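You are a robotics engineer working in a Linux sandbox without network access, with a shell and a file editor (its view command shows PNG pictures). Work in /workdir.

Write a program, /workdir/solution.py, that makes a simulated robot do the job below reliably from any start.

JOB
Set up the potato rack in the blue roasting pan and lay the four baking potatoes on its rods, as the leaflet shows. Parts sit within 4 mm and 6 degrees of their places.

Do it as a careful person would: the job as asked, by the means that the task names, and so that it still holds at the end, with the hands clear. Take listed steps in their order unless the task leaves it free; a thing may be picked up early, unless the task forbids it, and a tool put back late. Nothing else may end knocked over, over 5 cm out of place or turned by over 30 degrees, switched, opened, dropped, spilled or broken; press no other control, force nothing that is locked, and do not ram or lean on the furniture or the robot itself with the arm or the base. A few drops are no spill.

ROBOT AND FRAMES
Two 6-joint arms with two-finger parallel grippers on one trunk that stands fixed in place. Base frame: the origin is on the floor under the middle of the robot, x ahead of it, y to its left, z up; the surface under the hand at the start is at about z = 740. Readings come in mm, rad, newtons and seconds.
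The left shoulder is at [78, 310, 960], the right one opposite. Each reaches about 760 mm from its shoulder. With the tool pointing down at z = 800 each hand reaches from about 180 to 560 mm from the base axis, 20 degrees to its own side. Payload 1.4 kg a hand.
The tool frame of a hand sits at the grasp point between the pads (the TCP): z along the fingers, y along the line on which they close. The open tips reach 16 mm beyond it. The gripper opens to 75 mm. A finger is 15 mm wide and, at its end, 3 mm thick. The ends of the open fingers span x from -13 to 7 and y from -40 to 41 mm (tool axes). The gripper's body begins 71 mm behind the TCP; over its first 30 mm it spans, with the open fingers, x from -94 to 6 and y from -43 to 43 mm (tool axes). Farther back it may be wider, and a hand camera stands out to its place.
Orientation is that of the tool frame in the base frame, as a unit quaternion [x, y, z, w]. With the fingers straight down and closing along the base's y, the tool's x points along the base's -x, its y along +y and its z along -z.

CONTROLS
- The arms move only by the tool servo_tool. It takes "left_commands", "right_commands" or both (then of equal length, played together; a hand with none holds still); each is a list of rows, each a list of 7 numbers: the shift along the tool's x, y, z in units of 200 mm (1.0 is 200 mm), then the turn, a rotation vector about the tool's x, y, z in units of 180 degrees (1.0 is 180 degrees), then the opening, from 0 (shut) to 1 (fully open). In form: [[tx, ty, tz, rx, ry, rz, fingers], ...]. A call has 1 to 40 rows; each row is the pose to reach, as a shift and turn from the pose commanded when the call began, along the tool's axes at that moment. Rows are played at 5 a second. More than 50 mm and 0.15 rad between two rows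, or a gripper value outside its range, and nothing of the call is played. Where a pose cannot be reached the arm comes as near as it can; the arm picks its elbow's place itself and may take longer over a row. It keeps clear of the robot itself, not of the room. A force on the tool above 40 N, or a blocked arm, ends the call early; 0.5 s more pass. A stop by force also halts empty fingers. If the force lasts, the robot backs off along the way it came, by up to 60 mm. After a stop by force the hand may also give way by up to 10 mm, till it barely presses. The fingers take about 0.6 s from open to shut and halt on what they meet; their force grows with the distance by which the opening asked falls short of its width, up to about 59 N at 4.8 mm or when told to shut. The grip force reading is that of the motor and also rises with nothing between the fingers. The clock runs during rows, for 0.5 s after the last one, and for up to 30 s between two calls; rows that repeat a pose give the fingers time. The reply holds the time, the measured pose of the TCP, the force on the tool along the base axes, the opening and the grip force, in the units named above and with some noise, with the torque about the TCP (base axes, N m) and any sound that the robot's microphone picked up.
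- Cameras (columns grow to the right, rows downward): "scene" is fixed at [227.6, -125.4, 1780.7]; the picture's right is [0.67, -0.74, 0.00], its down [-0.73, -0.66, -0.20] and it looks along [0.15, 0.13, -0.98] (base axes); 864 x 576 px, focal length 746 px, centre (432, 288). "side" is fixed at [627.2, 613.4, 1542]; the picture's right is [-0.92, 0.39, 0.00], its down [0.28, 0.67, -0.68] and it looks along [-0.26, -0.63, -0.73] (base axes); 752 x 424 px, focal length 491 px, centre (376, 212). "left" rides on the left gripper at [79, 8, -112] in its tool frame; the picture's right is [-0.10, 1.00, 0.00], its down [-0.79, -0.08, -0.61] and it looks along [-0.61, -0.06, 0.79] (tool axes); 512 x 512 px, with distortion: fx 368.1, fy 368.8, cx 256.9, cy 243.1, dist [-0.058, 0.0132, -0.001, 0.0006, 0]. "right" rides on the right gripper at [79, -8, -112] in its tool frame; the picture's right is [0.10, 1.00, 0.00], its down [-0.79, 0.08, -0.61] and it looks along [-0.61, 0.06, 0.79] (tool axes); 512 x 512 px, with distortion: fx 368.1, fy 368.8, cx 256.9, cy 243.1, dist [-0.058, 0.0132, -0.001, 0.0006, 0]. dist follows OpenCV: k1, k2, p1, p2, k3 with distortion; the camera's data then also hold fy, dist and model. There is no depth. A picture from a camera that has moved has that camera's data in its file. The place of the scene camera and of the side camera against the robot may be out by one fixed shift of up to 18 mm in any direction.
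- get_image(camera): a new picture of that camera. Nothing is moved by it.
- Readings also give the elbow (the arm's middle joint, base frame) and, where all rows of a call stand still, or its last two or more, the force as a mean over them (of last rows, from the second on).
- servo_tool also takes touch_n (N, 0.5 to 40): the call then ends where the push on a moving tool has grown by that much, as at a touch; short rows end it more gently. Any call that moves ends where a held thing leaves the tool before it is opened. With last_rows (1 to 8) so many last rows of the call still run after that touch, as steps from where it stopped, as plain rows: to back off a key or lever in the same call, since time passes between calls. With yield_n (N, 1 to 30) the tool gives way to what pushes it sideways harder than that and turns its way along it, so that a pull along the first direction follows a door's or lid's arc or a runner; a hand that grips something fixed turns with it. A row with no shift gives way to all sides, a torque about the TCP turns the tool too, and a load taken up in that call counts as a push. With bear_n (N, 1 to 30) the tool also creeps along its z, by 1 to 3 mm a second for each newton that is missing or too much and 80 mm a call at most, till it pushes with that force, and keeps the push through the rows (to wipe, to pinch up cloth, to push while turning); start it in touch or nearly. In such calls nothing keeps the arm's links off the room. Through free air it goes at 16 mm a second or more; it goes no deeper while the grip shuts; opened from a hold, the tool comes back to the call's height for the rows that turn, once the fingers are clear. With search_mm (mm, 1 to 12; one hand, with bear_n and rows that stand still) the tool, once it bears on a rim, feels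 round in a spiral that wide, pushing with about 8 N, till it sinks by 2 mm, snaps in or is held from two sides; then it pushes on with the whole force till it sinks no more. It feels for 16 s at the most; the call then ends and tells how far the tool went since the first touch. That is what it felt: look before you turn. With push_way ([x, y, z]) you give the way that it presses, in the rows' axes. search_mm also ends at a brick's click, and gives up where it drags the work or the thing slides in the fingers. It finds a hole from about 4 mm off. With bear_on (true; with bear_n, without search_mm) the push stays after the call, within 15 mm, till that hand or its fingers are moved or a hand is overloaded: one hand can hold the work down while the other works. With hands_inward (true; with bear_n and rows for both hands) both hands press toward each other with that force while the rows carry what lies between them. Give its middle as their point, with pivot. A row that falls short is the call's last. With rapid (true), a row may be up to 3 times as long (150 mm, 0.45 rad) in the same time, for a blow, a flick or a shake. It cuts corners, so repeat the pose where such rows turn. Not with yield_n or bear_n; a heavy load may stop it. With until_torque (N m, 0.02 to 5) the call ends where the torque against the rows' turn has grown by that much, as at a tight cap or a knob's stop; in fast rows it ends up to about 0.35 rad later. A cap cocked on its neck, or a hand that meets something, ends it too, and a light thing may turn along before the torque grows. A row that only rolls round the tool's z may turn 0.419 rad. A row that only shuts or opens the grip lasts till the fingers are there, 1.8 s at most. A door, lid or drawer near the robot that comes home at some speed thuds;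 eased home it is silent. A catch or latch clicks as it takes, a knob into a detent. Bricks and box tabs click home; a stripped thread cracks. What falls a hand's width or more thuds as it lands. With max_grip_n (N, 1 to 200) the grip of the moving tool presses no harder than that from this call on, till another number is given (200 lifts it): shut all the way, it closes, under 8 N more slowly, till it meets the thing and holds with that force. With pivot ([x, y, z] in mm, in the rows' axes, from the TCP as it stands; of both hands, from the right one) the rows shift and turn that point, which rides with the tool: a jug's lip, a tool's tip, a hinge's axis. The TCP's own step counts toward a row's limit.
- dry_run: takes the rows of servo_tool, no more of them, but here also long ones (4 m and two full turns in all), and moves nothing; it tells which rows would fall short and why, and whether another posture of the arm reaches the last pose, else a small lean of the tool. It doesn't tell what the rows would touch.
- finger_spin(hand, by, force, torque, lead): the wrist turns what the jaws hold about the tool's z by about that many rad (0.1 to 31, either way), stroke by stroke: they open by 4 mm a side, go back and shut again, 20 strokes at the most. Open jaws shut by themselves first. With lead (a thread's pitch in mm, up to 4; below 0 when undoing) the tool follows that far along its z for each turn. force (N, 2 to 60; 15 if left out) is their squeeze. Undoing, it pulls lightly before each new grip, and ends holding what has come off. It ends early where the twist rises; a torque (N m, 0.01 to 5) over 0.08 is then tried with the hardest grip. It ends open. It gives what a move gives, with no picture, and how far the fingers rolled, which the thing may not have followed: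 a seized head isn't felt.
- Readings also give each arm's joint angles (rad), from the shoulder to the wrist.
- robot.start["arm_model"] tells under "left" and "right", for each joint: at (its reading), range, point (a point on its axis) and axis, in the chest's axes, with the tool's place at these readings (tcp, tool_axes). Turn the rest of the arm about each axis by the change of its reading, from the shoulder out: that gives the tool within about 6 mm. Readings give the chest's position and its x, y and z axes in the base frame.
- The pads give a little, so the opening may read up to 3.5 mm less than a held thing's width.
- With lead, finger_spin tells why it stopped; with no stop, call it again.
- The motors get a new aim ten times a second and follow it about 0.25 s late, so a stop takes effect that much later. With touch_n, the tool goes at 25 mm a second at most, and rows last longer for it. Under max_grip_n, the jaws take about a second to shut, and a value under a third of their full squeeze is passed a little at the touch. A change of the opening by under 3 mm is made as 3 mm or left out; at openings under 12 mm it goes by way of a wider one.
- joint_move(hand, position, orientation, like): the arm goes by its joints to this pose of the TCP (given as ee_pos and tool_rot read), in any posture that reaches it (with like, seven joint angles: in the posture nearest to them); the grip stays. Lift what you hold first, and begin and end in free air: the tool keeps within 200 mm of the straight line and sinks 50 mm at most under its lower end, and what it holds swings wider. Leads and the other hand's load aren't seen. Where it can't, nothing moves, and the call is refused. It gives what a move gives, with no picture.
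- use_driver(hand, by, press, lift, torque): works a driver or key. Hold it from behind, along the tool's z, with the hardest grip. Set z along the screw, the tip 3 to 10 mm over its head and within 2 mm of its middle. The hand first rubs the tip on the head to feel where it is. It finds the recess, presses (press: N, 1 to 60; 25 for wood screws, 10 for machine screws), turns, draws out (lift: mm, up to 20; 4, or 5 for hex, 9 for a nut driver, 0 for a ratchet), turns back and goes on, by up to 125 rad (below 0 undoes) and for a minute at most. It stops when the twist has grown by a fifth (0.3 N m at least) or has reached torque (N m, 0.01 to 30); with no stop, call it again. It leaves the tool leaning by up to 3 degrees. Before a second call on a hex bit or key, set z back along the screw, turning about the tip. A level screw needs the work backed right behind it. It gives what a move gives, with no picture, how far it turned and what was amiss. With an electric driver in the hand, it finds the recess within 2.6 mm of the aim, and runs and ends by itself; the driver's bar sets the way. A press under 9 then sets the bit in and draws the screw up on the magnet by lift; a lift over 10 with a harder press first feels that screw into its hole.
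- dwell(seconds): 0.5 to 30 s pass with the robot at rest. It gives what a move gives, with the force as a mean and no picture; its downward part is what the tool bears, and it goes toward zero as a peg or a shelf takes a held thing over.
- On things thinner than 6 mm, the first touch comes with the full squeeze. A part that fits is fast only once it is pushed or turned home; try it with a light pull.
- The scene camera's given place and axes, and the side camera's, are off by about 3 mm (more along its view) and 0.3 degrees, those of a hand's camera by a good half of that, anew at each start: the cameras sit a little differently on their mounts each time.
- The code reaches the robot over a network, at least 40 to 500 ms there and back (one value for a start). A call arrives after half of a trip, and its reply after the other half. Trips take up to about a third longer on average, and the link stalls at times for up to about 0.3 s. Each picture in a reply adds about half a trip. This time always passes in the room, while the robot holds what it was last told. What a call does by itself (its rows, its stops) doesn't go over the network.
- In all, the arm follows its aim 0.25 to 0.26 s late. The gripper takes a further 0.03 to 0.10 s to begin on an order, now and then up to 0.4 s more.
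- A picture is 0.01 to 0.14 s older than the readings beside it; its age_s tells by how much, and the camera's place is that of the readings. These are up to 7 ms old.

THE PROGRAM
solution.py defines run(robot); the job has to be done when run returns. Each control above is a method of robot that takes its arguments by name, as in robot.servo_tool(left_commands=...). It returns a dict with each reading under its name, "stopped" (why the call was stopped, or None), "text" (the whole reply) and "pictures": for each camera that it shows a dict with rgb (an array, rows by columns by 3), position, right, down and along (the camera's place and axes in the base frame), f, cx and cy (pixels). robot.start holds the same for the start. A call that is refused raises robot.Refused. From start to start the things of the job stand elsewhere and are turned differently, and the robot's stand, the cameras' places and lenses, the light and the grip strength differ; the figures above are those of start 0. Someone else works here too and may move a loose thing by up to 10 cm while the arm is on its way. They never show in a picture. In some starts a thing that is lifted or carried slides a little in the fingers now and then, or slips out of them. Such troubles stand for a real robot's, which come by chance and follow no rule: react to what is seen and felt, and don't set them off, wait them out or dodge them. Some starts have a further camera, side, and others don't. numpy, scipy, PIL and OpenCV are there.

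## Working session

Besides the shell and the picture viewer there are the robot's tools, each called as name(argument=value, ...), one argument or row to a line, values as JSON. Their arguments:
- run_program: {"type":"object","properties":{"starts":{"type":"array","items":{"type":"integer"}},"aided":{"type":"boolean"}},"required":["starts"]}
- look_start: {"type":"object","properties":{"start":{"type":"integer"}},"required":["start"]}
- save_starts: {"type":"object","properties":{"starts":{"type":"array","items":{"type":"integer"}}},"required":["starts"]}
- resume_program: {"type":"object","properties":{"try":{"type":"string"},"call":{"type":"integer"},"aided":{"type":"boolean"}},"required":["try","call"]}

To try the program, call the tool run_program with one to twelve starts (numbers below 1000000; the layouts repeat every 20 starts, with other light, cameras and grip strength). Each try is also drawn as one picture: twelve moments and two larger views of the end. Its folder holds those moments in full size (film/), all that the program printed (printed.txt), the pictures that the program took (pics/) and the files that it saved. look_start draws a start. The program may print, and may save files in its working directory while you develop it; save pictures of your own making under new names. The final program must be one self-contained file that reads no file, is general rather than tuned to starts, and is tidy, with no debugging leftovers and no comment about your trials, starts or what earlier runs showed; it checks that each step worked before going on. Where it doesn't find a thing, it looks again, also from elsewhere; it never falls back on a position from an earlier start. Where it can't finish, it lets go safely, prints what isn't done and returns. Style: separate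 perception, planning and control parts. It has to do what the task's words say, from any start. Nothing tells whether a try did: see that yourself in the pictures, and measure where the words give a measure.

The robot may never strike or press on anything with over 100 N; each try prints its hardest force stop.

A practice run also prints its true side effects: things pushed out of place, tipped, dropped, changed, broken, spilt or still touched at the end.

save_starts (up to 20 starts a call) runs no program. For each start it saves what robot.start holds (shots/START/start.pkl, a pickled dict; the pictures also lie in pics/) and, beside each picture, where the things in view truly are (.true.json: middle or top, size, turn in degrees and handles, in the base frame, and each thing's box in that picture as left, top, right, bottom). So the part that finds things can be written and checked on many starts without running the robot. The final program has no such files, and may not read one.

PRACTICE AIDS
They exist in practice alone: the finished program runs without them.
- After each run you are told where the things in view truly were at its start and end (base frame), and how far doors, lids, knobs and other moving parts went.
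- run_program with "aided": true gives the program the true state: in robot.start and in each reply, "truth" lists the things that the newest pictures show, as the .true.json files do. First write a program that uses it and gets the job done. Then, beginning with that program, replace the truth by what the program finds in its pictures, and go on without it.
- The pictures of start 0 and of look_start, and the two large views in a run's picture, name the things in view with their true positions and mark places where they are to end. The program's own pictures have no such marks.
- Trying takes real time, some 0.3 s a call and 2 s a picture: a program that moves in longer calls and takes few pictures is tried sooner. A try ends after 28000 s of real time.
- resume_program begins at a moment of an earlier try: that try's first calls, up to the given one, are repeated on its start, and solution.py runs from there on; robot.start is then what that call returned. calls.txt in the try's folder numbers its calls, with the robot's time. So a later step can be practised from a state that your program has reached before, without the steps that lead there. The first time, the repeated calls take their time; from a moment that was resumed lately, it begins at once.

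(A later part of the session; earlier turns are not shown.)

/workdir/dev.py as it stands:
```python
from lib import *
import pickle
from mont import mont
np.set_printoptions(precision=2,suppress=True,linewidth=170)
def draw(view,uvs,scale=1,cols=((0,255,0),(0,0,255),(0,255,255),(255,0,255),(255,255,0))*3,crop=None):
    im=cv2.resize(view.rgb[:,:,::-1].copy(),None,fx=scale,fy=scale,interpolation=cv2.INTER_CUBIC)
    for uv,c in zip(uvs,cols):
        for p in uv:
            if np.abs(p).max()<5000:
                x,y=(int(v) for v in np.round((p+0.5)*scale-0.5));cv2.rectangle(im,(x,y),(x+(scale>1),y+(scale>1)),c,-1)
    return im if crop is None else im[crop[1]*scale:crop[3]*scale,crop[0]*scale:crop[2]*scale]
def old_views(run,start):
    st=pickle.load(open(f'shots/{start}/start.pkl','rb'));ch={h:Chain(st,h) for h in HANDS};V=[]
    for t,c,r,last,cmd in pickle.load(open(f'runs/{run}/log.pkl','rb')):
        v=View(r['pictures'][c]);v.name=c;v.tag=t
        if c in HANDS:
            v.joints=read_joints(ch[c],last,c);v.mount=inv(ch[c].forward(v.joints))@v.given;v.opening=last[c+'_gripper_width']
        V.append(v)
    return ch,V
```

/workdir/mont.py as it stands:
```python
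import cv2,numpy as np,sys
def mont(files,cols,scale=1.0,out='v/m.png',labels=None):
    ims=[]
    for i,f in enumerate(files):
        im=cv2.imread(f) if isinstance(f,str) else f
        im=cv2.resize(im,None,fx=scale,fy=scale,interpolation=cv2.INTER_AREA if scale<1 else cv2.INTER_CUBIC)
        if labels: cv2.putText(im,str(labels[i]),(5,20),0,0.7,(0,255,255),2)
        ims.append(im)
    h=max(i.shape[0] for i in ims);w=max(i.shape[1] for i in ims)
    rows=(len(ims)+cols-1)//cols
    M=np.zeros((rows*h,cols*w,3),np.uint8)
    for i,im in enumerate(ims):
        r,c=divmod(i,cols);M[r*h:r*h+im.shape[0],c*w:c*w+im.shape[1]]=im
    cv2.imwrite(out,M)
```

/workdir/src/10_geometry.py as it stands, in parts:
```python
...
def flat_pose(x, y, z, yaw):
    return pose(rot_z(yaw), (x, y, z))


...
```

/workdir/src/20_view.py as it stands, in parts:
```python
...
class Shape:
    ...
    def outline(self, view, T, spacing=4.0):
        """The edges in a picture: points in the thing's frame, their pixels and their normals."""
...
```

```bash
cd /workdir; cat src/10_geometry.py src/20_view.py
```

```text
"""Sets up the potato rack in the roasting pan and lays the four potatoes on its rods.

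The file has four parts: geometry, perception, planning and control. The job itself is at
the end. Lengths are in mm; poses are 4 x 4 matrices.
"""
import itertools

import cv2
import numpy as np
from numpy.linalg import inv, norm
from scipy.ndimage import gaussian_filter1d
from scipy.optimize import least_squares
from scipy.spatial.transform import Rotation

# ======================================================================================
# GEOMETRY
# ======================================================================================

DEG = np.pi / 180
HANDS = ("left", "right")
SIDE = {"left": 1, "right": -1}
TABLE_Z = 740.0
DOWN = np.diag([-1.0, 1.0, -1.0])


def unit(v):
    v = np.asarray(v, float)
    return v / (norm(v, axis=-1, keepdims=True) + 1e-12)


def rot(vector):
    return cv2.Rodrigues(np.asarray(vector, float))[0]


def rotvec(matrix):
    return Rotation.from_matrix(matrix[:3, :3]).as_rotvec()


def rot_x(degrees):
    return rot([degrees * DEG, 0, 0])


def rot_y(degrees):
    return rot([0, degrees * DEG, 0])


def rot_z(degrees):
    return rot([0, 0, degrees * DEG])


def pose(rotation=np.eye(3), position=(0, 0, 0)):
    T = np.eye(4)
    T[:3, :3], T[:3, 3] = rotation, position
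    return T


def shift(x, y, z):
    return pose(position=(x, y, z))


def flat_pose(x, y, z, yaw):
    return pose(rot_z(yaw), (x, y, z))


def from_twist(twist):
    return pose(rot(twist[3:]), twist[:3])


def to_twist(T):
    return np.r_[T[:3, 3], rotvec(T)]


def apply(T, points):
    return np.asarray(points, float) @ T[:3, :3].T + T[:3, 3]


def heading(T):
    return np.arctan2(T[1, 0], T[0, 0]) / DEG


def spread(x, y, z, roll, pitch, yaw):
    """Standard deviations of a pose, in mm and degrees along its own axes."""
    return np.array([x, y, z, roll * DEG, pitch * DEG, yaw * DEG])


def facing(T, direction):
    """Of the two poses of a thing that is alike at both ends, the one whose x points this way."""
    return T if T[:3, 0] @ np.asarray(direction, float) >= 0 else T @ pose(rot_z(180))


class Chain:
    """Kinematics of one arm, over its six real joints."""

    JOINTS = [0, 1, 3, 4, 5, 6]

    def __init__(self, start, hand):
        model, chest = start["arm_model"][hand], np.array(start["chest position"])
        self.at = np.array(model["at"])[self.JOINTS]
        self.range = np.array(model["range"])[self.JOINTS]
        self.points = np.array(model["point"])[self.JOINTS] + chest
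        self.axes = unit(np.array(model["axis"])[self.JOINTS])
        axes = Rotation.from_matrix(np.array(model["tool_axes"]).T).as_matrix()
        self.tool = pose(axes, np.array(model["tcp"]) + chest)

    def frames(self, q):
        """The tool's pose and each joint's point and axis."""
        R, p, points, axes = np.eye(3), np.zeros(3), [], []
        for point, axis, angle in zip(self.points, self.axes, q - self.at):
            points.append(R @ point + p)
            axes.append(R @ axis)
            turn = rot(axis * angle)
            p, R = p + R @ (point - turn @ point), R @ turn
        return pose(R, p) @ self.tool, np.array(points), np.array(axes)

    def forward(self, q):
        return self.frames(q)[0]

    def jacobian(self, q, frame):
        """How a frame that rides on the tool moves with each joint, along its own axes."""
        _, points, axes = self.frames(q)
        R = frame[:3, :3]
        return np.vstack([(np.cross(axes, frame[:3, 3] - points) @ R).T, (axes @ R).T])

    def inverse(self, T, seed):
        """The joint angles for a pose, or None if it is out of reach."""
        q, best = np.array(seed, float), np.inf
        for step in range(60):
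            F, points, axes = self.frames(q)
            error = np.r_[T[:3, 3] - F[:3, 3], 200 * rotvec(T[:3, :3] @ F[:3, :3].T)]
            size = norm(error)
            if size < 0.03:
                return q
            if step > 8 and size > 0.98 * best:
                break
            best = min(best, size)
            J = np.vstack([np.cross(axes, F[:3, 3] - points).T, 200 * axes.T])
            change = np.linalg.solve(J.T @ J + 10 * np.eye(6), J.T @ error)
            q = q + change * min(1.0, 0.4 / np.abs(change).max())
            q = np.clip(q, self.range[:, 0], self.range[:, 1])
            q[2] = max(q[2], 0.28)
        return None


# ======================================================================================
# PERCEPTION
# ======================================================================================

class View:
    """One picture, with its lens and the pose that the camera is believed to have."""

    def __init__(self, picture):
        self.rgb = picture["rgb"]
        self.image = self.rgb.astype(np.float32)
        self.height, self.width = self.rgb.shape[:2]
        axes = np.array([picture["right"], picture["down"], picture["along"]]).T
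        self.given = pose(Rotation.from_matrix(axes).as_matrix(), picture["position"])
        self.pose = self.given
        self.focal = np.array([picture["f"], picture.get("fy", picture["f"])], float)
        self.centre = np.array([picture["cx"], picture["cy"]], float) - 0.5
        self.dist = np.array(picture.get("dist", np.zeros(5)), float)
        self.free = np.ones((self.height, self.width), bool)

    @property
    def eye(self):
        return self.pose[:3, 3]

    def project(self, points):
        X = (np.asarray(points, float) - self.eye) @ self.pose[:3, :3]
        depth = np.maximum(X[..., 2], 1e-3)
        x, y = X[..., 0] / depth, X[..., 1] / depth
        k1, k2, p1, p2, k3 = self.dist
        r2 = np.minimum(x * x + y * y, 2.0)
        gain = 1 + r2 * (k1 + r2 * (k2 + r2 * k3))
        bent = [x * gain + 2 * p1 * x * y + p2 * (r2 + 2 * x * x),
                y * gain + p1 * (r2 + 2 * y * y) + 2 * p2 * x * y]
        return np.stack(bent, -1) * self.focal + self.centre

    def rays(self, pixels):
        K = np.array([[self.focal[0], 0, self.centre[0]], [0, self.focal[1], self.centre[1]], [0, 0, 1]])
        flat = cv2.undistortPoints(np.asarray(pixels, float).reshape(-1, 1, 2), K, self.dist).reshape(-1, 2)
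        return np.c_[flat, np.ones(len(flat))] @ self.pose[:3, :3].T

    def on_level(self, pixels, z):
        rays = self.rays(pixels)
        return self.eye + rays * ((z - self.eye[2]) / rays[:, 2])[:, None]

    def sample(self, pixels, image=None):
        """Picture values at a two-dimensional array of pixel places."""
        image = self.image if image is None else image
        return cv2.remap(image, pixels.astype(np.float32), None, cv2.INTER_LINEAR,
                         borderMode=cv2.BORDER_REPLICATE)

    def shows(self, pixels, margin=3):
        """Which pixel places lie in the picture and are not behind the camera's own hand."""
        u, v = pixels[..., 0], pixels[..., 1]
        inside = (u > margin) & (v > margin) & (u < self.width - 1 - margin) & (v < self.height - 1 - margin)
        rows = np.clip(np.round(v), 0, self.height - 1).astype(int)
        columns = np.clip(np.round(u), 0, self.width - 1).astype(int)
        return inside & self.free[rows, columns]

    def profiles(self, pixels, normals, reach, along=2):
        """Colours across edges: the offsets in pixels, and one row of colours for each edge."""
        offsets = np.arange(-reach, reach + 0.01, 0.5)
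        lines = pixels[:, None] + normals[:, None] * offsets[None, :, None]
        tangents = np.c_[-normals[:, 1], normals[:, 0]][:, None]
        rows = [self.sample(lines + tangents * k) for k in range(-along, along + 1)]
        return offsets, np.mean(rows, 0)


def linear(colours):
    """Picture values made proportional to light, in which blur leaves an edge in its place."""
    return 255 * (np.maximum(colours, 0) / 255) ** 2.2


def slope(rows, blur=1.0):
    return np.gradient(gaussian_filter1d(rows, blur, axis=1), 0.5, axis=1)


def peaks(rows, offsets):
    """Place, height and index of the highest value in each row."""
    k = np.clip(rows.argmax(1), 1, len(offsets) - 2)
    i = np.arange(len(rows))
    a, b, c = rows[i, k - 1], rows[i, k], rows[i, k + 1]
    return offsets[k] + 0.5 * np.clip(0.5 * (a - c) / np.minimum(a - 2 * b + c, -1e-6), -1, 1), b, k


class Shape:
    """A thing's edges, and how they are told in a picture."""

    def edges(self, eye, spacing):
        """Points and tangents of the edges that show from a place in the thing's own frame.

        The cross product of the tangent and the line of sight points out of the thing.
        """
        raise NotImplementedError

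    def match(self, view, pixels, normals, reach):
        """How far along its normal each edge is found, and whether it is found at all."""
        offsets, colours = view.profiles(pixels, normals, reach + 2)
        strength = norm(slope(colours), axis=2)
        closeness = np.exp(-0.5 * (offsets / reach) ** 2) * (np.abs(offsets) <= reach)
        rough, _, k = peaks(strength * closeness, offsets)
        found, _, _ = peaks(norm(slope(linear(colours)), axis=2) * (np.abs(offsets - rough[:, None]) < 1.8), offsets)
        return found, strength[np.arange(len(k)), k] > 5.0

    def outline(self, view, T, spacing=4.0):
        """The edges in a picture: points in the thing's frame, their pixels and their normals."""
        points, tangents = self.edges(apply(inv(T), view.eye), spacing / view.focal[0])
        pixels = view.project(apply(T, points))
        steps = view.project(apply(T, points + 0.1 * tangents)) - pixels
        ahead = (apply(T, points) - view.eye) @ view.pose[:3, 2] > 15
        keep = ahead & view.shows(pixels) & (norm(steps, axis=1) > 1e-3)
        steps = unit(steps[keep])
        return points[keep], pixels[keep], np.c_[steps[:, 1], -steps[:, 0]]


class Fit:
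    """A fitted pose, with the number and share of edge points that agree with it."""

    def __init__(self, T, count=0, share=0.0, information=np.zeros((6, 6))):
        self.pose, self.count, self.share, self.information = T, count, share, information

    def good(self, count, share):
        return self.count >= count and self.share >= share


def fit_shape(shape, views, guess, sigma, reaches=(6, 4, 3, 2), start=None):
    """Moves a shape until its edges lie on those of the pictures, held near the guess by sigma."""
    T = guess if start is None else start
    fit = Fit(T)
    for reach in reaches:
        found, expected = [], 0
        for view in views:
            points, pixels, normals = shape.outline(view, T)
            expected += len(points)
            if len(points):
                offsets, ok = shape.match(view, pixels, normals, reach)
                found.append((view, points[ok], (pixels + normals * offsets[:, None])[ok], normals[ok]))
        if sum(len(f[1]) for f in found) < 6:
            return Fit(T)

        def misses(at):
            return np.concatenate([((v.project(apply(at, p)) - m) * n).sum(1) for v, p, m, n in found])

        probes = np.diag([0.01] * 3 + [1e-4] * 3)
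        for scale in (1.0, 0.5, 0.25, 0.2):
            r = misses(T)
            J = np.array([(misses(T @ from_twist(p)) - r) / p.sum() for p in probes]).T
            weights = 1 / (1 + (r / max(0.5, scale * reach)) ** 2) / max(0.8, 0.15 * reach) ** 2
            information = J.T @ (J * weights[:, None])
            pull = J.T @ (weights * r) + to_twist(inv(guess) @ T) / sigma ** 2
            T = T @ from_twist(-np.linalg.solve(information + np.diag(sigma ** -2.0), pull))
        count = int((np.abs(misses(T)) < 1.2).sum())
        fit = Fit(T, count, count / expected, information)
    return fit


def along_lines(starts, ends, eye, spacing):
    """Points on straight edges, evenly spread as seen from the eye; and the edge of each."""
    a, b = starts - eye, ends - eye
    angles = np.arccos(np.clip((unit(a) * unit(b)).sum(1), -1, 1))
    total = np.r_[0, np.cumsum(angles)]
    marks = np.arange(spacing / 2, total[-1], spacing)
    k = np.searchsorted(total, marks, "right") - 1
    t = (marks - total[k]) / angles[k]
    near, far = norm(a[k], axis=1) * np.sin(t * angles[k]), norm(b[k], axis=1) * np.sin((1 - t) * angles[k])
    t = (near / (near + far))[:, None]
    return starts[k] * (1 - t) + ends[k] * t, unit(ends - starts)[k], k


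class Convex(Shape):
    """A convex thing, of which the silhouette is used."""

    def __init__(self, vertices):
        self.vertices = np.asarray(vertices, float)

    def edges(self, eye, spacing):
        rays = unit(self.vertices - eye)
        ahead = unit(rays.min(0) + rays.max(0))
        across = unit(np.cross(ahead, [0.3, 0.5, 0.8]))
        flat = rays @ np.c_[across, np.cross(ahead, across)] / np.maximum(rays @ ahead, 0.02)[:, None]
        hull = self.vertices[cv2.convexHull((1000 * flat).astype(np.float32), returnPoints=False).ravel()]
        return along_lines(hull, np.roll(hull, -1, 0), eye, spacing)[:2]


def rounded_loop(half_x, half_y, radius, z):
    corners = []
    for k, (sx, sy) in enumerate([(1, 1), (-1, 1), (-1, -1), (1, -1)]):
        t = (k + np.linspace(0, 1, 7)) * np.pi / 2
        corners.append(np.c_[sx * (half_x - radius) + radius * np.cos(t),
                             sy * (half_y - radius) + radius * np.sin(t), np.full(7, z)])
    return np.vstack(corners)


def blueness(colours):
    return np.log((colours[..., 2] + 8) / (colours[..., 0] + 8))


class Pan(Convex):
    """The roasting pan. Its frame lies on the table, with y along its length."""

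    def __init__(self):
        loops = []
        for t in np.linspace(0, np.pi / 2, 4):
            c, s = 1 - np.cos(t), 1 - np.sin(t)
            loops.append(rounded_loop(85 - 2.4 * c, 135 - 2.4 * c, 12.3 - 2.4 * c, 28 - 2.4 * s))
            loops.append(rounded_loop(83.8 - 6.4 * c, 133.8 - 6.4 * c, 12.3 - 6.4 * c, 6.4 * s))
        super().__init__(np.vstack(loops))

    def match(self, view, pixels, normals, reach):
        offsets, colours = view.profiles(pixels, normals, reach + 4)
        smooth = gaussian_filter1d(colours, 1.0, axis=1)
        blue = blueness(smooth)
        rough, _, k = peaks(-slope(blue, 1.5) * (np.abs(offsets) <= reach), offsets)
        i, inner, outer = np.arange(len(k)), np.maximum(k - 6, 0), np.minimum(k + 6, len(offsets) - 1)
        found, rise, _ = peaks(slope(linear(colours[..., 0])) * (np.abs(offsets - rough[:, None]) < 2.6), offsets)
        ok = (blue[i, inner] - blue[i, outer] > 0.18) & (blue[i, outer] < 0.35) & (rise > 1.0)
        return found + 0.7, ok & (smooth[i, outer, 0] > smooth[i, inner, 0] + 10)


PAN = Pan()
```

```bash
cd /workdir; cat src/30_calib.py; cat base.py; nproc; free -g
```

```text
class Calibration:
    """Where the hands and cameras truly are, worked out from their sightings of the pan.

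    Each arm has an offset in every joint and its camera sits a little off on its mount; the
    scene camera is off by a shift and a small turn.
    """

    PLAY = 0.17 * DEG
    PRIOR = np.r_[np.tile(np.r_[np.full(6, 2.0 * DEG), spread(1.5, 1.5, 1.5, 0.2, 0.2, 0.2)], 2),
                  spread(10, 10, 10, 0.3, 0.3, 0.3), 2.0]

    def __init__(self, chains):
        self.chains = chains
        self.values = np.zeros(len(self.PRIOR))
        self.sightings = []
        self.pans = []

    @property
    def table(self):
        return TABLE_Z + self.values[30]

    def offsets(self, hand, values=None):
        k = 12 * HANDS.index(hand)
        return (self.values if values is None else values)[k:k + 6]

    def tool(self, hand, q):
        return self.chains[hand].forward(q + self.offsets(hand))

    def camera(self, view, values=None):
        values = self.values if values is None else values
        if view.name not in HANDS:
            return view.given @ from_twist(values[24:30])
        k = 12 * HANDS.index(view.name)
        tool = self.chains[view.name].forward(view.joints + self.offsets(view.name, values))
        return tool @ view.mount @ from_twist(values[k + 6:k + 12])

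    def add(self, view, fit, moved):
        """Takes in a sighting; `moved` says that the pan may stand elsewhere than in the last."""
        if moved or not self.pans:
            self.pans.append([fit.pose[0, 3], fit.pose[1, 3], heading(fit.pose)])
        covariance = inv(fit.information + 1e-9 * np.eye(6)) + np.diag(spread(0.3, 0.3, 0.3, 0.08, 0.08, 0.08) ** 2)
        if view.name in HANDS:
            J = self.chains[view.name].jacobian(view.joints + self.offsets(view.name), fit.pose)
            covariance += J @ J.T * self.PLAY ** 2
        whiten = inv(np.linalg.cholesky((covariance + covariance.T) / 2))
        self.sightings.append((view, inv(view.pose) @ fit.pose, whiten, len(self.pans) - 1))

    def solve(self):
        """Updates the values, and returns how badly each sighting agrees with them."""
        n = len(self.PRIOR)

        def misses(x):
            values, pans = x[:n] * self.PRIOR, x[n:].reshape(-1, 3)
            out = []
            for view, seen, whiten, k in self.sightings:
                placed = flat_pose(*pans[k, :2], TABLE_Z + values[30], pans[k, 2])
                out.append(whiten @ to_twist(inv(self.camera(view, values) @ seen) @ placed))
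            return np.concatenate(out + [x[:n]])

        x = np.r_[self.values / self.PRIOR, np.ravel(self.pans)]
        result = least_squares(misses, x, loss="soft_l1", f_scale=2.0, max_nfev=12)
        self.values, self.pans = result.x[:n] * self.PRIOR, result.x[n:].reshape(-1, 3).tolist()
        return norm(result.fun[:-n].reshape(-1, 6), axis=1)


def read_tool(reading, hand):
    return pose(Rotation.from_quat(reading[hand + "_tool_rot"]).as_matrix(), reading[hand + "_ee_pos"])


def read_joints(chain, reading, hand):
    """The joint angles, made finer by the reading of the tool's place."""
    q = np.array(reading[hand + "_joint angles"])[Chain.JOINTS]
    tool = chain.forward(q)
    J = chain.jacobian(q, shift(*tool[:3, 3]))[:3]
    miss = np.array(reading[hand + "_ee_pos"]) - tool[:3, 3]
    return q + J.T @ np.linalg.solve(J @ J.T + (0.1 / 0.0004) ** 2 * np.eye(3), miss)


import numpy as np, pickle
from scipy.spatial.transform import Rotation as Rot
def unit(v):
    v=np.asarray(v,float); return v/np.linalg.norm(v)
def rot(v): return Rot.from_rotvec(np.asarray(v,float)).as_matrix()
def pose(R,p):
    T=np.eye(4);T[:3,:3]=R;T[:3,3]=p;return T
def rodr(a,t):
    K=np.array([[0,-a[2],a[1]],[a[2],0,-a[0]],[-a[1],a[0],0]])
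    return np.eye(3)+np.sin(t)*K+(1-np.cos(t))*K@K
class Chain:
    J=[0,1,3,4,5,6]
    def __init__(s,start,hand):
        m=start['arm_model'][hand]
        s.q0=np.array(m['at'])[s.J]; s.lim=np.array(m['range'])[s.J]
        s.pt=np.array(m['point'])[s.J]+np.array(start['chest position']); s.ax=np.array([unit(m['axis'][j]) for j in s.J])
        R=Rot.from_matrix(np.array(m['tool_axes']).T).as_matrix()
        s.T0=pose(R,np.array(m['tcp'])+np.array(start['chest position']))
    def fk(s,q,full=False):
        R=np.eye(3);p=np.zeros(3);P=[];A=[]
        for i in range(6):
            P.append(R@s.pt[i]+p);A.append(R@s.ax[i])
            r=rodr(s.ax[i],q[i]-s.q0[i]); p=p+R@(s.pt[i]-r@s.pt[i]); R=R@r
        T=pose(R,p)@s.T0
        return (T,np.array(P),np.array(A)) if full else T
    def ik(s,T,q=None,n=60):
        q=s.q0.copy() if q is None else np.array(q,float)
        for _ in range(n):
            F,P,A=s.fk(q,True)
            e=np.r_[T[:3,3]-F[:3,3],200*Rot.from_matrix(T[:3,:3]@F[:3,:3].T).as_rotvec()]
            if np.linalg.norm(e)<0.05: break
            Jm=np.vstack([np.cross(A,F[:3,3]-P).T,200*A.T])
            d=np.linalg.solve(Jm.T@Jm+25*np.eye(6),Jm.T@e)
            d*=min(1,0.4/np.abs(d).max())
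            q=np.clip(q+d,s.lim[:,0],s.lim[:,1])
        return q,np.linalg.norm(e)
DOWN=np.diag([-1.,1,-1])
def Rz(d): return rot([0,0,np.radians(d)])
def Ry(d): return rot([0,np.radians(d),0])
def Rx(d): return rot([np.radians(d),0,0])
import cv2
inv=np.linalg.inv
def tool(r,h): return pose(Rot.from_quat(r[h+'_tool_rot']).as_matrix(),r[h+'_ee_pos'])
def joints(r,h): return np.array(r[h+'_joint angles'])[Chain.J]
def rv(R): return Rot.from_matrix(R[:3,:3]).as_rotvec()
LOG=[]
class Arm:
    def __init__(s,robot,h):
        s.r=robot;s.h=h;s.cmd=tool(robot.start,h);s.g=1.0;s.ch=Chain(robot.start,h);s.last=robot.start
    def ok(s,T):
        q,e=s.ch.ik(T,joints(s.last,s.h))
        return q if e<0.5 and (q>s.ch.lim[:,0]+0.08).all() and (q<s.ch.lim[:,1]-0.08).all() and q[2]>0.35 else None
    def play(s,Ts,g=None,hold=2,**kw):
        g=s.g if g is None else g
        Ts=list(Ts)+[Ts[-1]]*hold
        while Ts:
            part,Ts=Ts[:40],Ts[40:]
            rows=[]
            for T in part:
                D=inv(s.cmd)@T; rows.append([float(x) for x in (*(D[:3,3]/200),*(rv(D)/np.pi),g)])
            r=s.r.servo_tool(**{s.h+'_commands':rows},**kw)
            s.cmd=part[-1];s.g=g;s.last=r
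            if r['stopped'] or 'short' in r['text']: print('STOP',r['stopped'],r['text'][:300]); s.cmd=tool(r,s.h); return r
        return r
    def line(s,T,g=None,step=35,astep=0.12,hold=2,**kw):
        D=inv(s.cmd)@T; v=rv(D)
        n=max(1,int(np.ceil(max(np.linalg.norm(D[:3,3])/step,np.linalg.norm(v)/astep))))
        return s.play([s.cmd@pose(rot(v*k/n),D[:3,3]*k/n) for k in range(1,n+1)],g,hold,**kw)
    def go(s,T,g=None,hold=2):
        q0,_=s.ch.ik(s.cmd,joints(s.last,s.h)); q1=s.ok(T)
        if q1 is None: return None
        n=1
        while True:
            Ts=[s.ch.fk(q0+(q1-q0)*k/n) for k in range(n+1)]
            if all(np.linalg.norm(a[:3,3]-b[:3,3])<40 and np.linalg.norm(rv(inv(a)@b))<0.13 for a,b in zip(Ts,Ts[1:])): break
            n+=1
        return s.play(Ts[1:],g,hold)
    def jm(s,T):
        r=s.r.joint_move(hand=s.h,position=[float(x) for x in T[:3,3]],orientation=[float(x) for x in Rot.from_matrix(T[:3,:3]).as_quat()])
        s.cmd=T;s.last=r;return r
    def snap(s,tag,cams=None):
        for c in cams or [s.h]:
            r=s.r.get_image(camera=c); LOG.append((tag,c,r,s.last,s.cmd))
        return r
def save(): pickle.dump(LOG,open('log.pkl','wb'))
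def look(P,d,R,h,row=120):
    # tool pose with orientation R such that P is seen at distance d in picture row
    a=np.radians(37.7)+np.arctan((row-243)/368)
    ray=np.array([-np.sin(a),(0.06 if h=='right' else -0.06),np.cos(a)])
    c=np.array([79,-8 if h=='right' else 8,-112])
    return pose(R,np.asarray(P,float)-R@(c+unit(ray)*d))
2
               total        used        free      shared  buff/cache   available
Mem:               3           0           3           0           0           3
Swap:              0           0           0
```

View /workdir/start0/pics/000_scene.png

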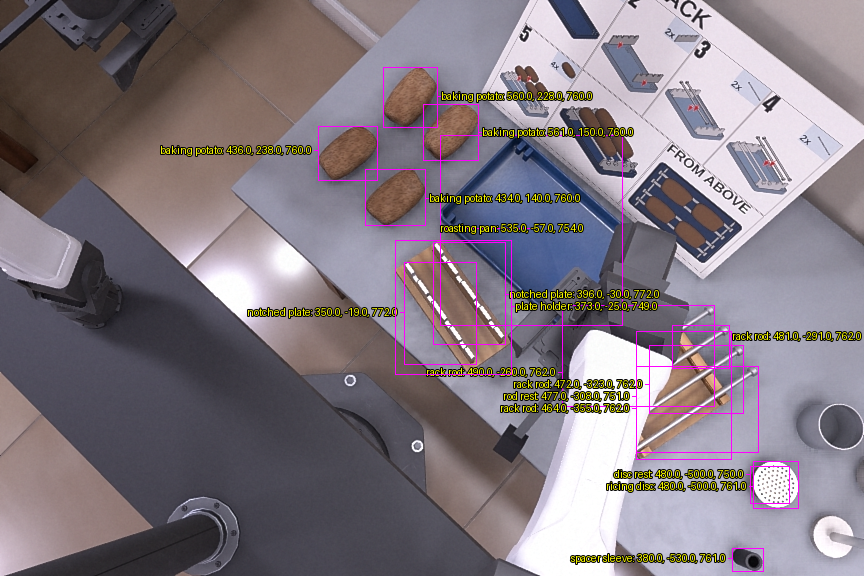

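```bash
cd /workdir; python3 -c "
from dev import *
V,pans,table=pickle.load(open('v16.pkl','rb'))
print(pans,table)
mont([v.rgb[:,:,::-1].copy() for v in V[10:22]],4,0.75,'v/a.png',list(range(10,22)))
mont([v.rgb[:,:,::-1].copy() for v in V[22:34]],4,0.75,'v/b.png',list(range(22,34)))
"; ls runs/005_start16; cat shots/16/pics/*scene.true.json | head -c 5000
```

```text
[[523.8211495750313, 6.674961080751422, 1.2891146775627391]] 739.5771331415621
calls.txt
film
film.png
log.pkl
pics
printed.txt
solution.py
{"time_s": 0.0, "things": [{"name": "roasting pan", "centre": [518.0, -1.0, 754.0], "size": [270.0, 170.0, 28.0], "yaw": -89.0, "tilt": 0, "foot_top_z": [740.0, 768.0], "box": [248, 172, 460, 337]}, {"name": "notched plate", "centre": [333.0, -48.0, 772.0], "size": [160.0, 5.0, 52.0], "yaw": -91.0, "tilt": 0, "foot_top_z": [746.0, 798.0], "box": [374, 322, 487, 375]}, {"name": "notched plate", "centre": [381.0, -49.0, 772.0], "size": [160.0, 5.0, 52.0], "yaw": -91.0, "tilt": 0, "foot_top_z": [746.0, 798.0], "box": [362, 291, 474, 343]}, {"name": "rack rod", "centre": [485.0, -233.0, 762.0], "size": [244.0, 14.0, 14.0], "yaw": 1.0, "tilt": 9, "foot_top_z": [754.0, 770.0], "box": [470, 148, 550, 287]}, {"name": "rack rod", "centre": [485.0, -266.0, 762.0], "size": [244.0, 14.0, 14.0], "yaw": 1.0, "tilt": 9, "foot_top_z": [754.0, 770.0], "box": [490, 141, 570, 279]}, {"name": "rack rod", "centre": [486.0, -299.0, 762.0], "size": [244.0, 14.0, 14.0], "yaw": 1.0, "tilt": 9, "foot_top_z": [754.0, 770.0], "box": [509, 133, 591, 271]}, {"name": "rack rod", "centre": [487.0, -332.0, 762.0], "size": [244.0, 14.0, 14.0], "yaw": 1.0, "tilt": 9, "foot_top_z": [754.0, 770.0], "box": [528, 126, 611, 262]}, {"name": "baking potato", "centre": [434.0, 190.0, 760.0], "size": [88.0, 54.0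, 42.0], "yaw": -6.0, "tilt": 13, "foot_top_z": [732.0, 788.0], "box": [222, 318, 266, 382]}, {"name": "baking potato", "centre": [436.0, 288.0, 760.0], "size": [88.0, 54.0, 42.0], "yaw": 175.0, "tilt": 13, "foot_top_z": [732.0, 788.0], "box": [153, 340, 195, 406]}, {"name": "baking potato", "centre": [561.0, 200.0, 760.0], "size": [88.0, 54.0, 42.0], "yaw": -178.0, "tilt": 13, "foot_top_z": [732.0, 788.0], "box": [190, 242, 234, 303]}, {"name": "baking potato", "centre": [560.0, 278.0, 760.0], "size": [88.0, 54.0, 42.0], "yaw": 7.0, "tilt": 13, "foot_top_z": [732.0, 788.0], "box": [134, 264, 183, 324]}, {"name": "spacer sleeve", "centre": [380.0, -480.0, 761.0], "size": [22.0, 22.0, 42.0], "yaw": -90.0, "tilt": 0, "foot_top_z": [740.0, 782.0], "box": [679, 205, 703, 231]}, {"name": "spacer sleeve", "centre": [380.0, -550.0, 761.0], "size": [22.0, 22.0, 42.0], "yaw": -90.0, "tilt": 0, "foot_top_z": [740.0, 782.0], "box": [719, 194, 735, 215]}, {"name": "ricing disc", "centre": [480.0, -450.0, 761.0], "size": [59.0, 59.0, 2.0], "yaw": -90.0, "tilt": 0, "foot_top_z": [760.0, 762.0], "box": [621, 153, 660, 188]}, {"name": "disc rest", "centre": [480.0, -450.0, 750.0], "size": [50.0, 50.0, 20.0], "yaw": -90.0, "tilt": 0, "foot_top_z": [740.0, 760.0], "box": [620, 161, 654, 192]}, {"name": "press plunger", "centre": [480.0, -550.0, 797.0], "size": [52.0, 52.0, 115.0], "yaw": -90.0, "tilt": 0, "foot_top_z": [740.0, 855.0], "box": [677, 111, 722, 170]}]}
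```

View /workdir/v/a.png

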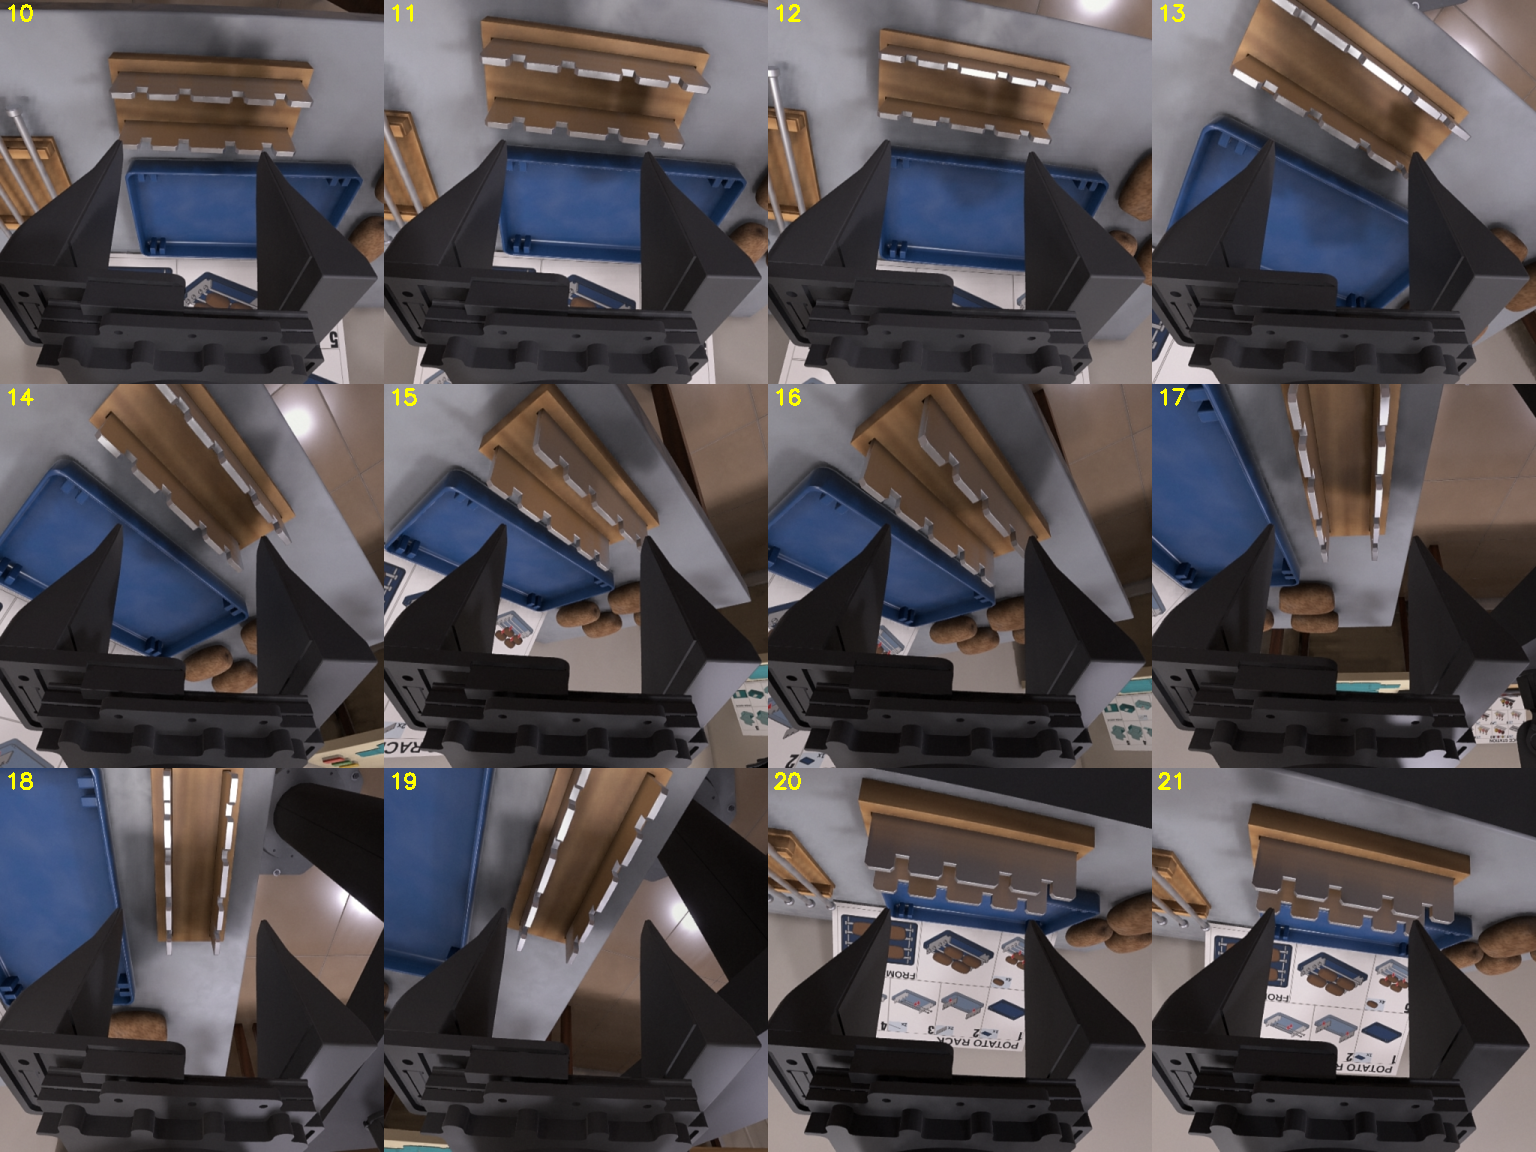

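View /workdir/v/b.png

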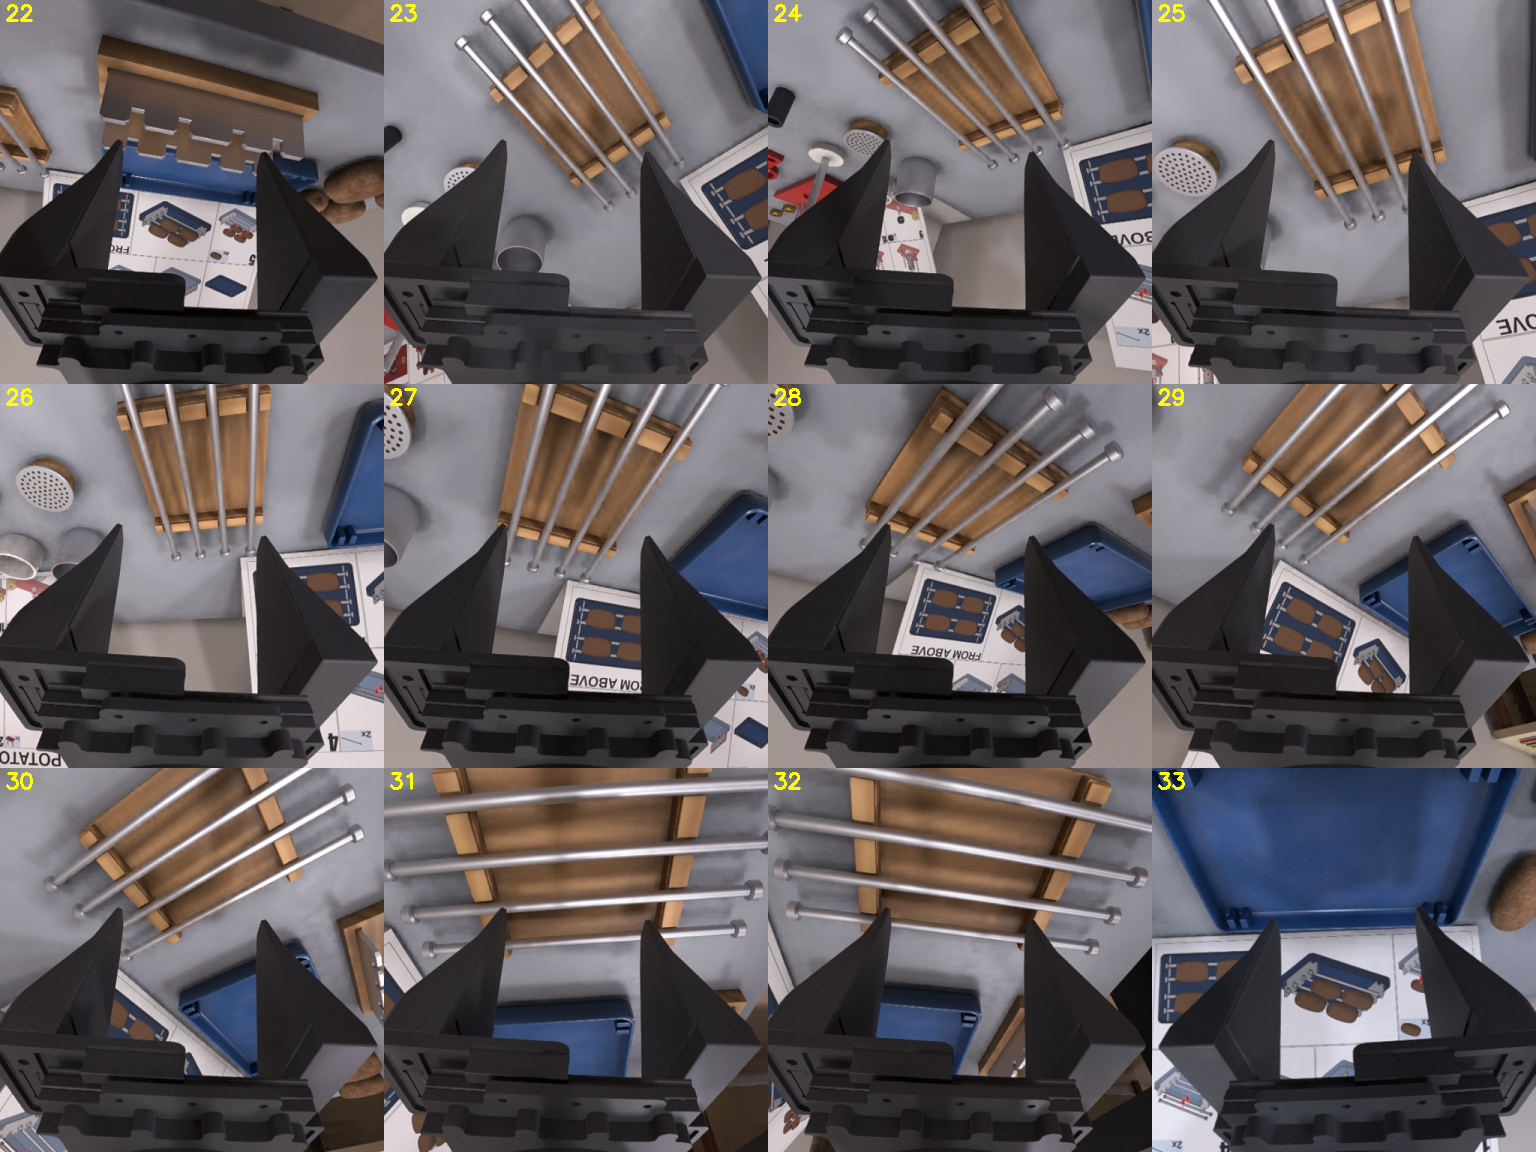

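```bash
cd /workdir; cat > m1.py <<'E'
from dev import *
V,pans,table=pickle.load(open('v16.pkl','rb'))
# map truth -> calibrated frame
G=flat_pose(523.82,6.67,739.58,1.29)@inv(flat_pose(518,-1,740,1.0))
class Box(Convex):
    def __init__(s,a,b,z0,z1): super().__init__(list(itertools.product([-a,a],[-b,b],[z0,z1])))
H=Box(38,88,0,18)
T=G@flat_pose(357,-48.5,740,-1)
ims=[]
for i in (10,11,12,15,20,21):
    v=V[i];p,uv,n=H.outline(v,T)
    ims.append(draw(v,[uv],2,crop=(80,0,480,260)))
mont(ims,2,1,'v/a.png')
E
python3 m1.py
```

```text
(no output)
```

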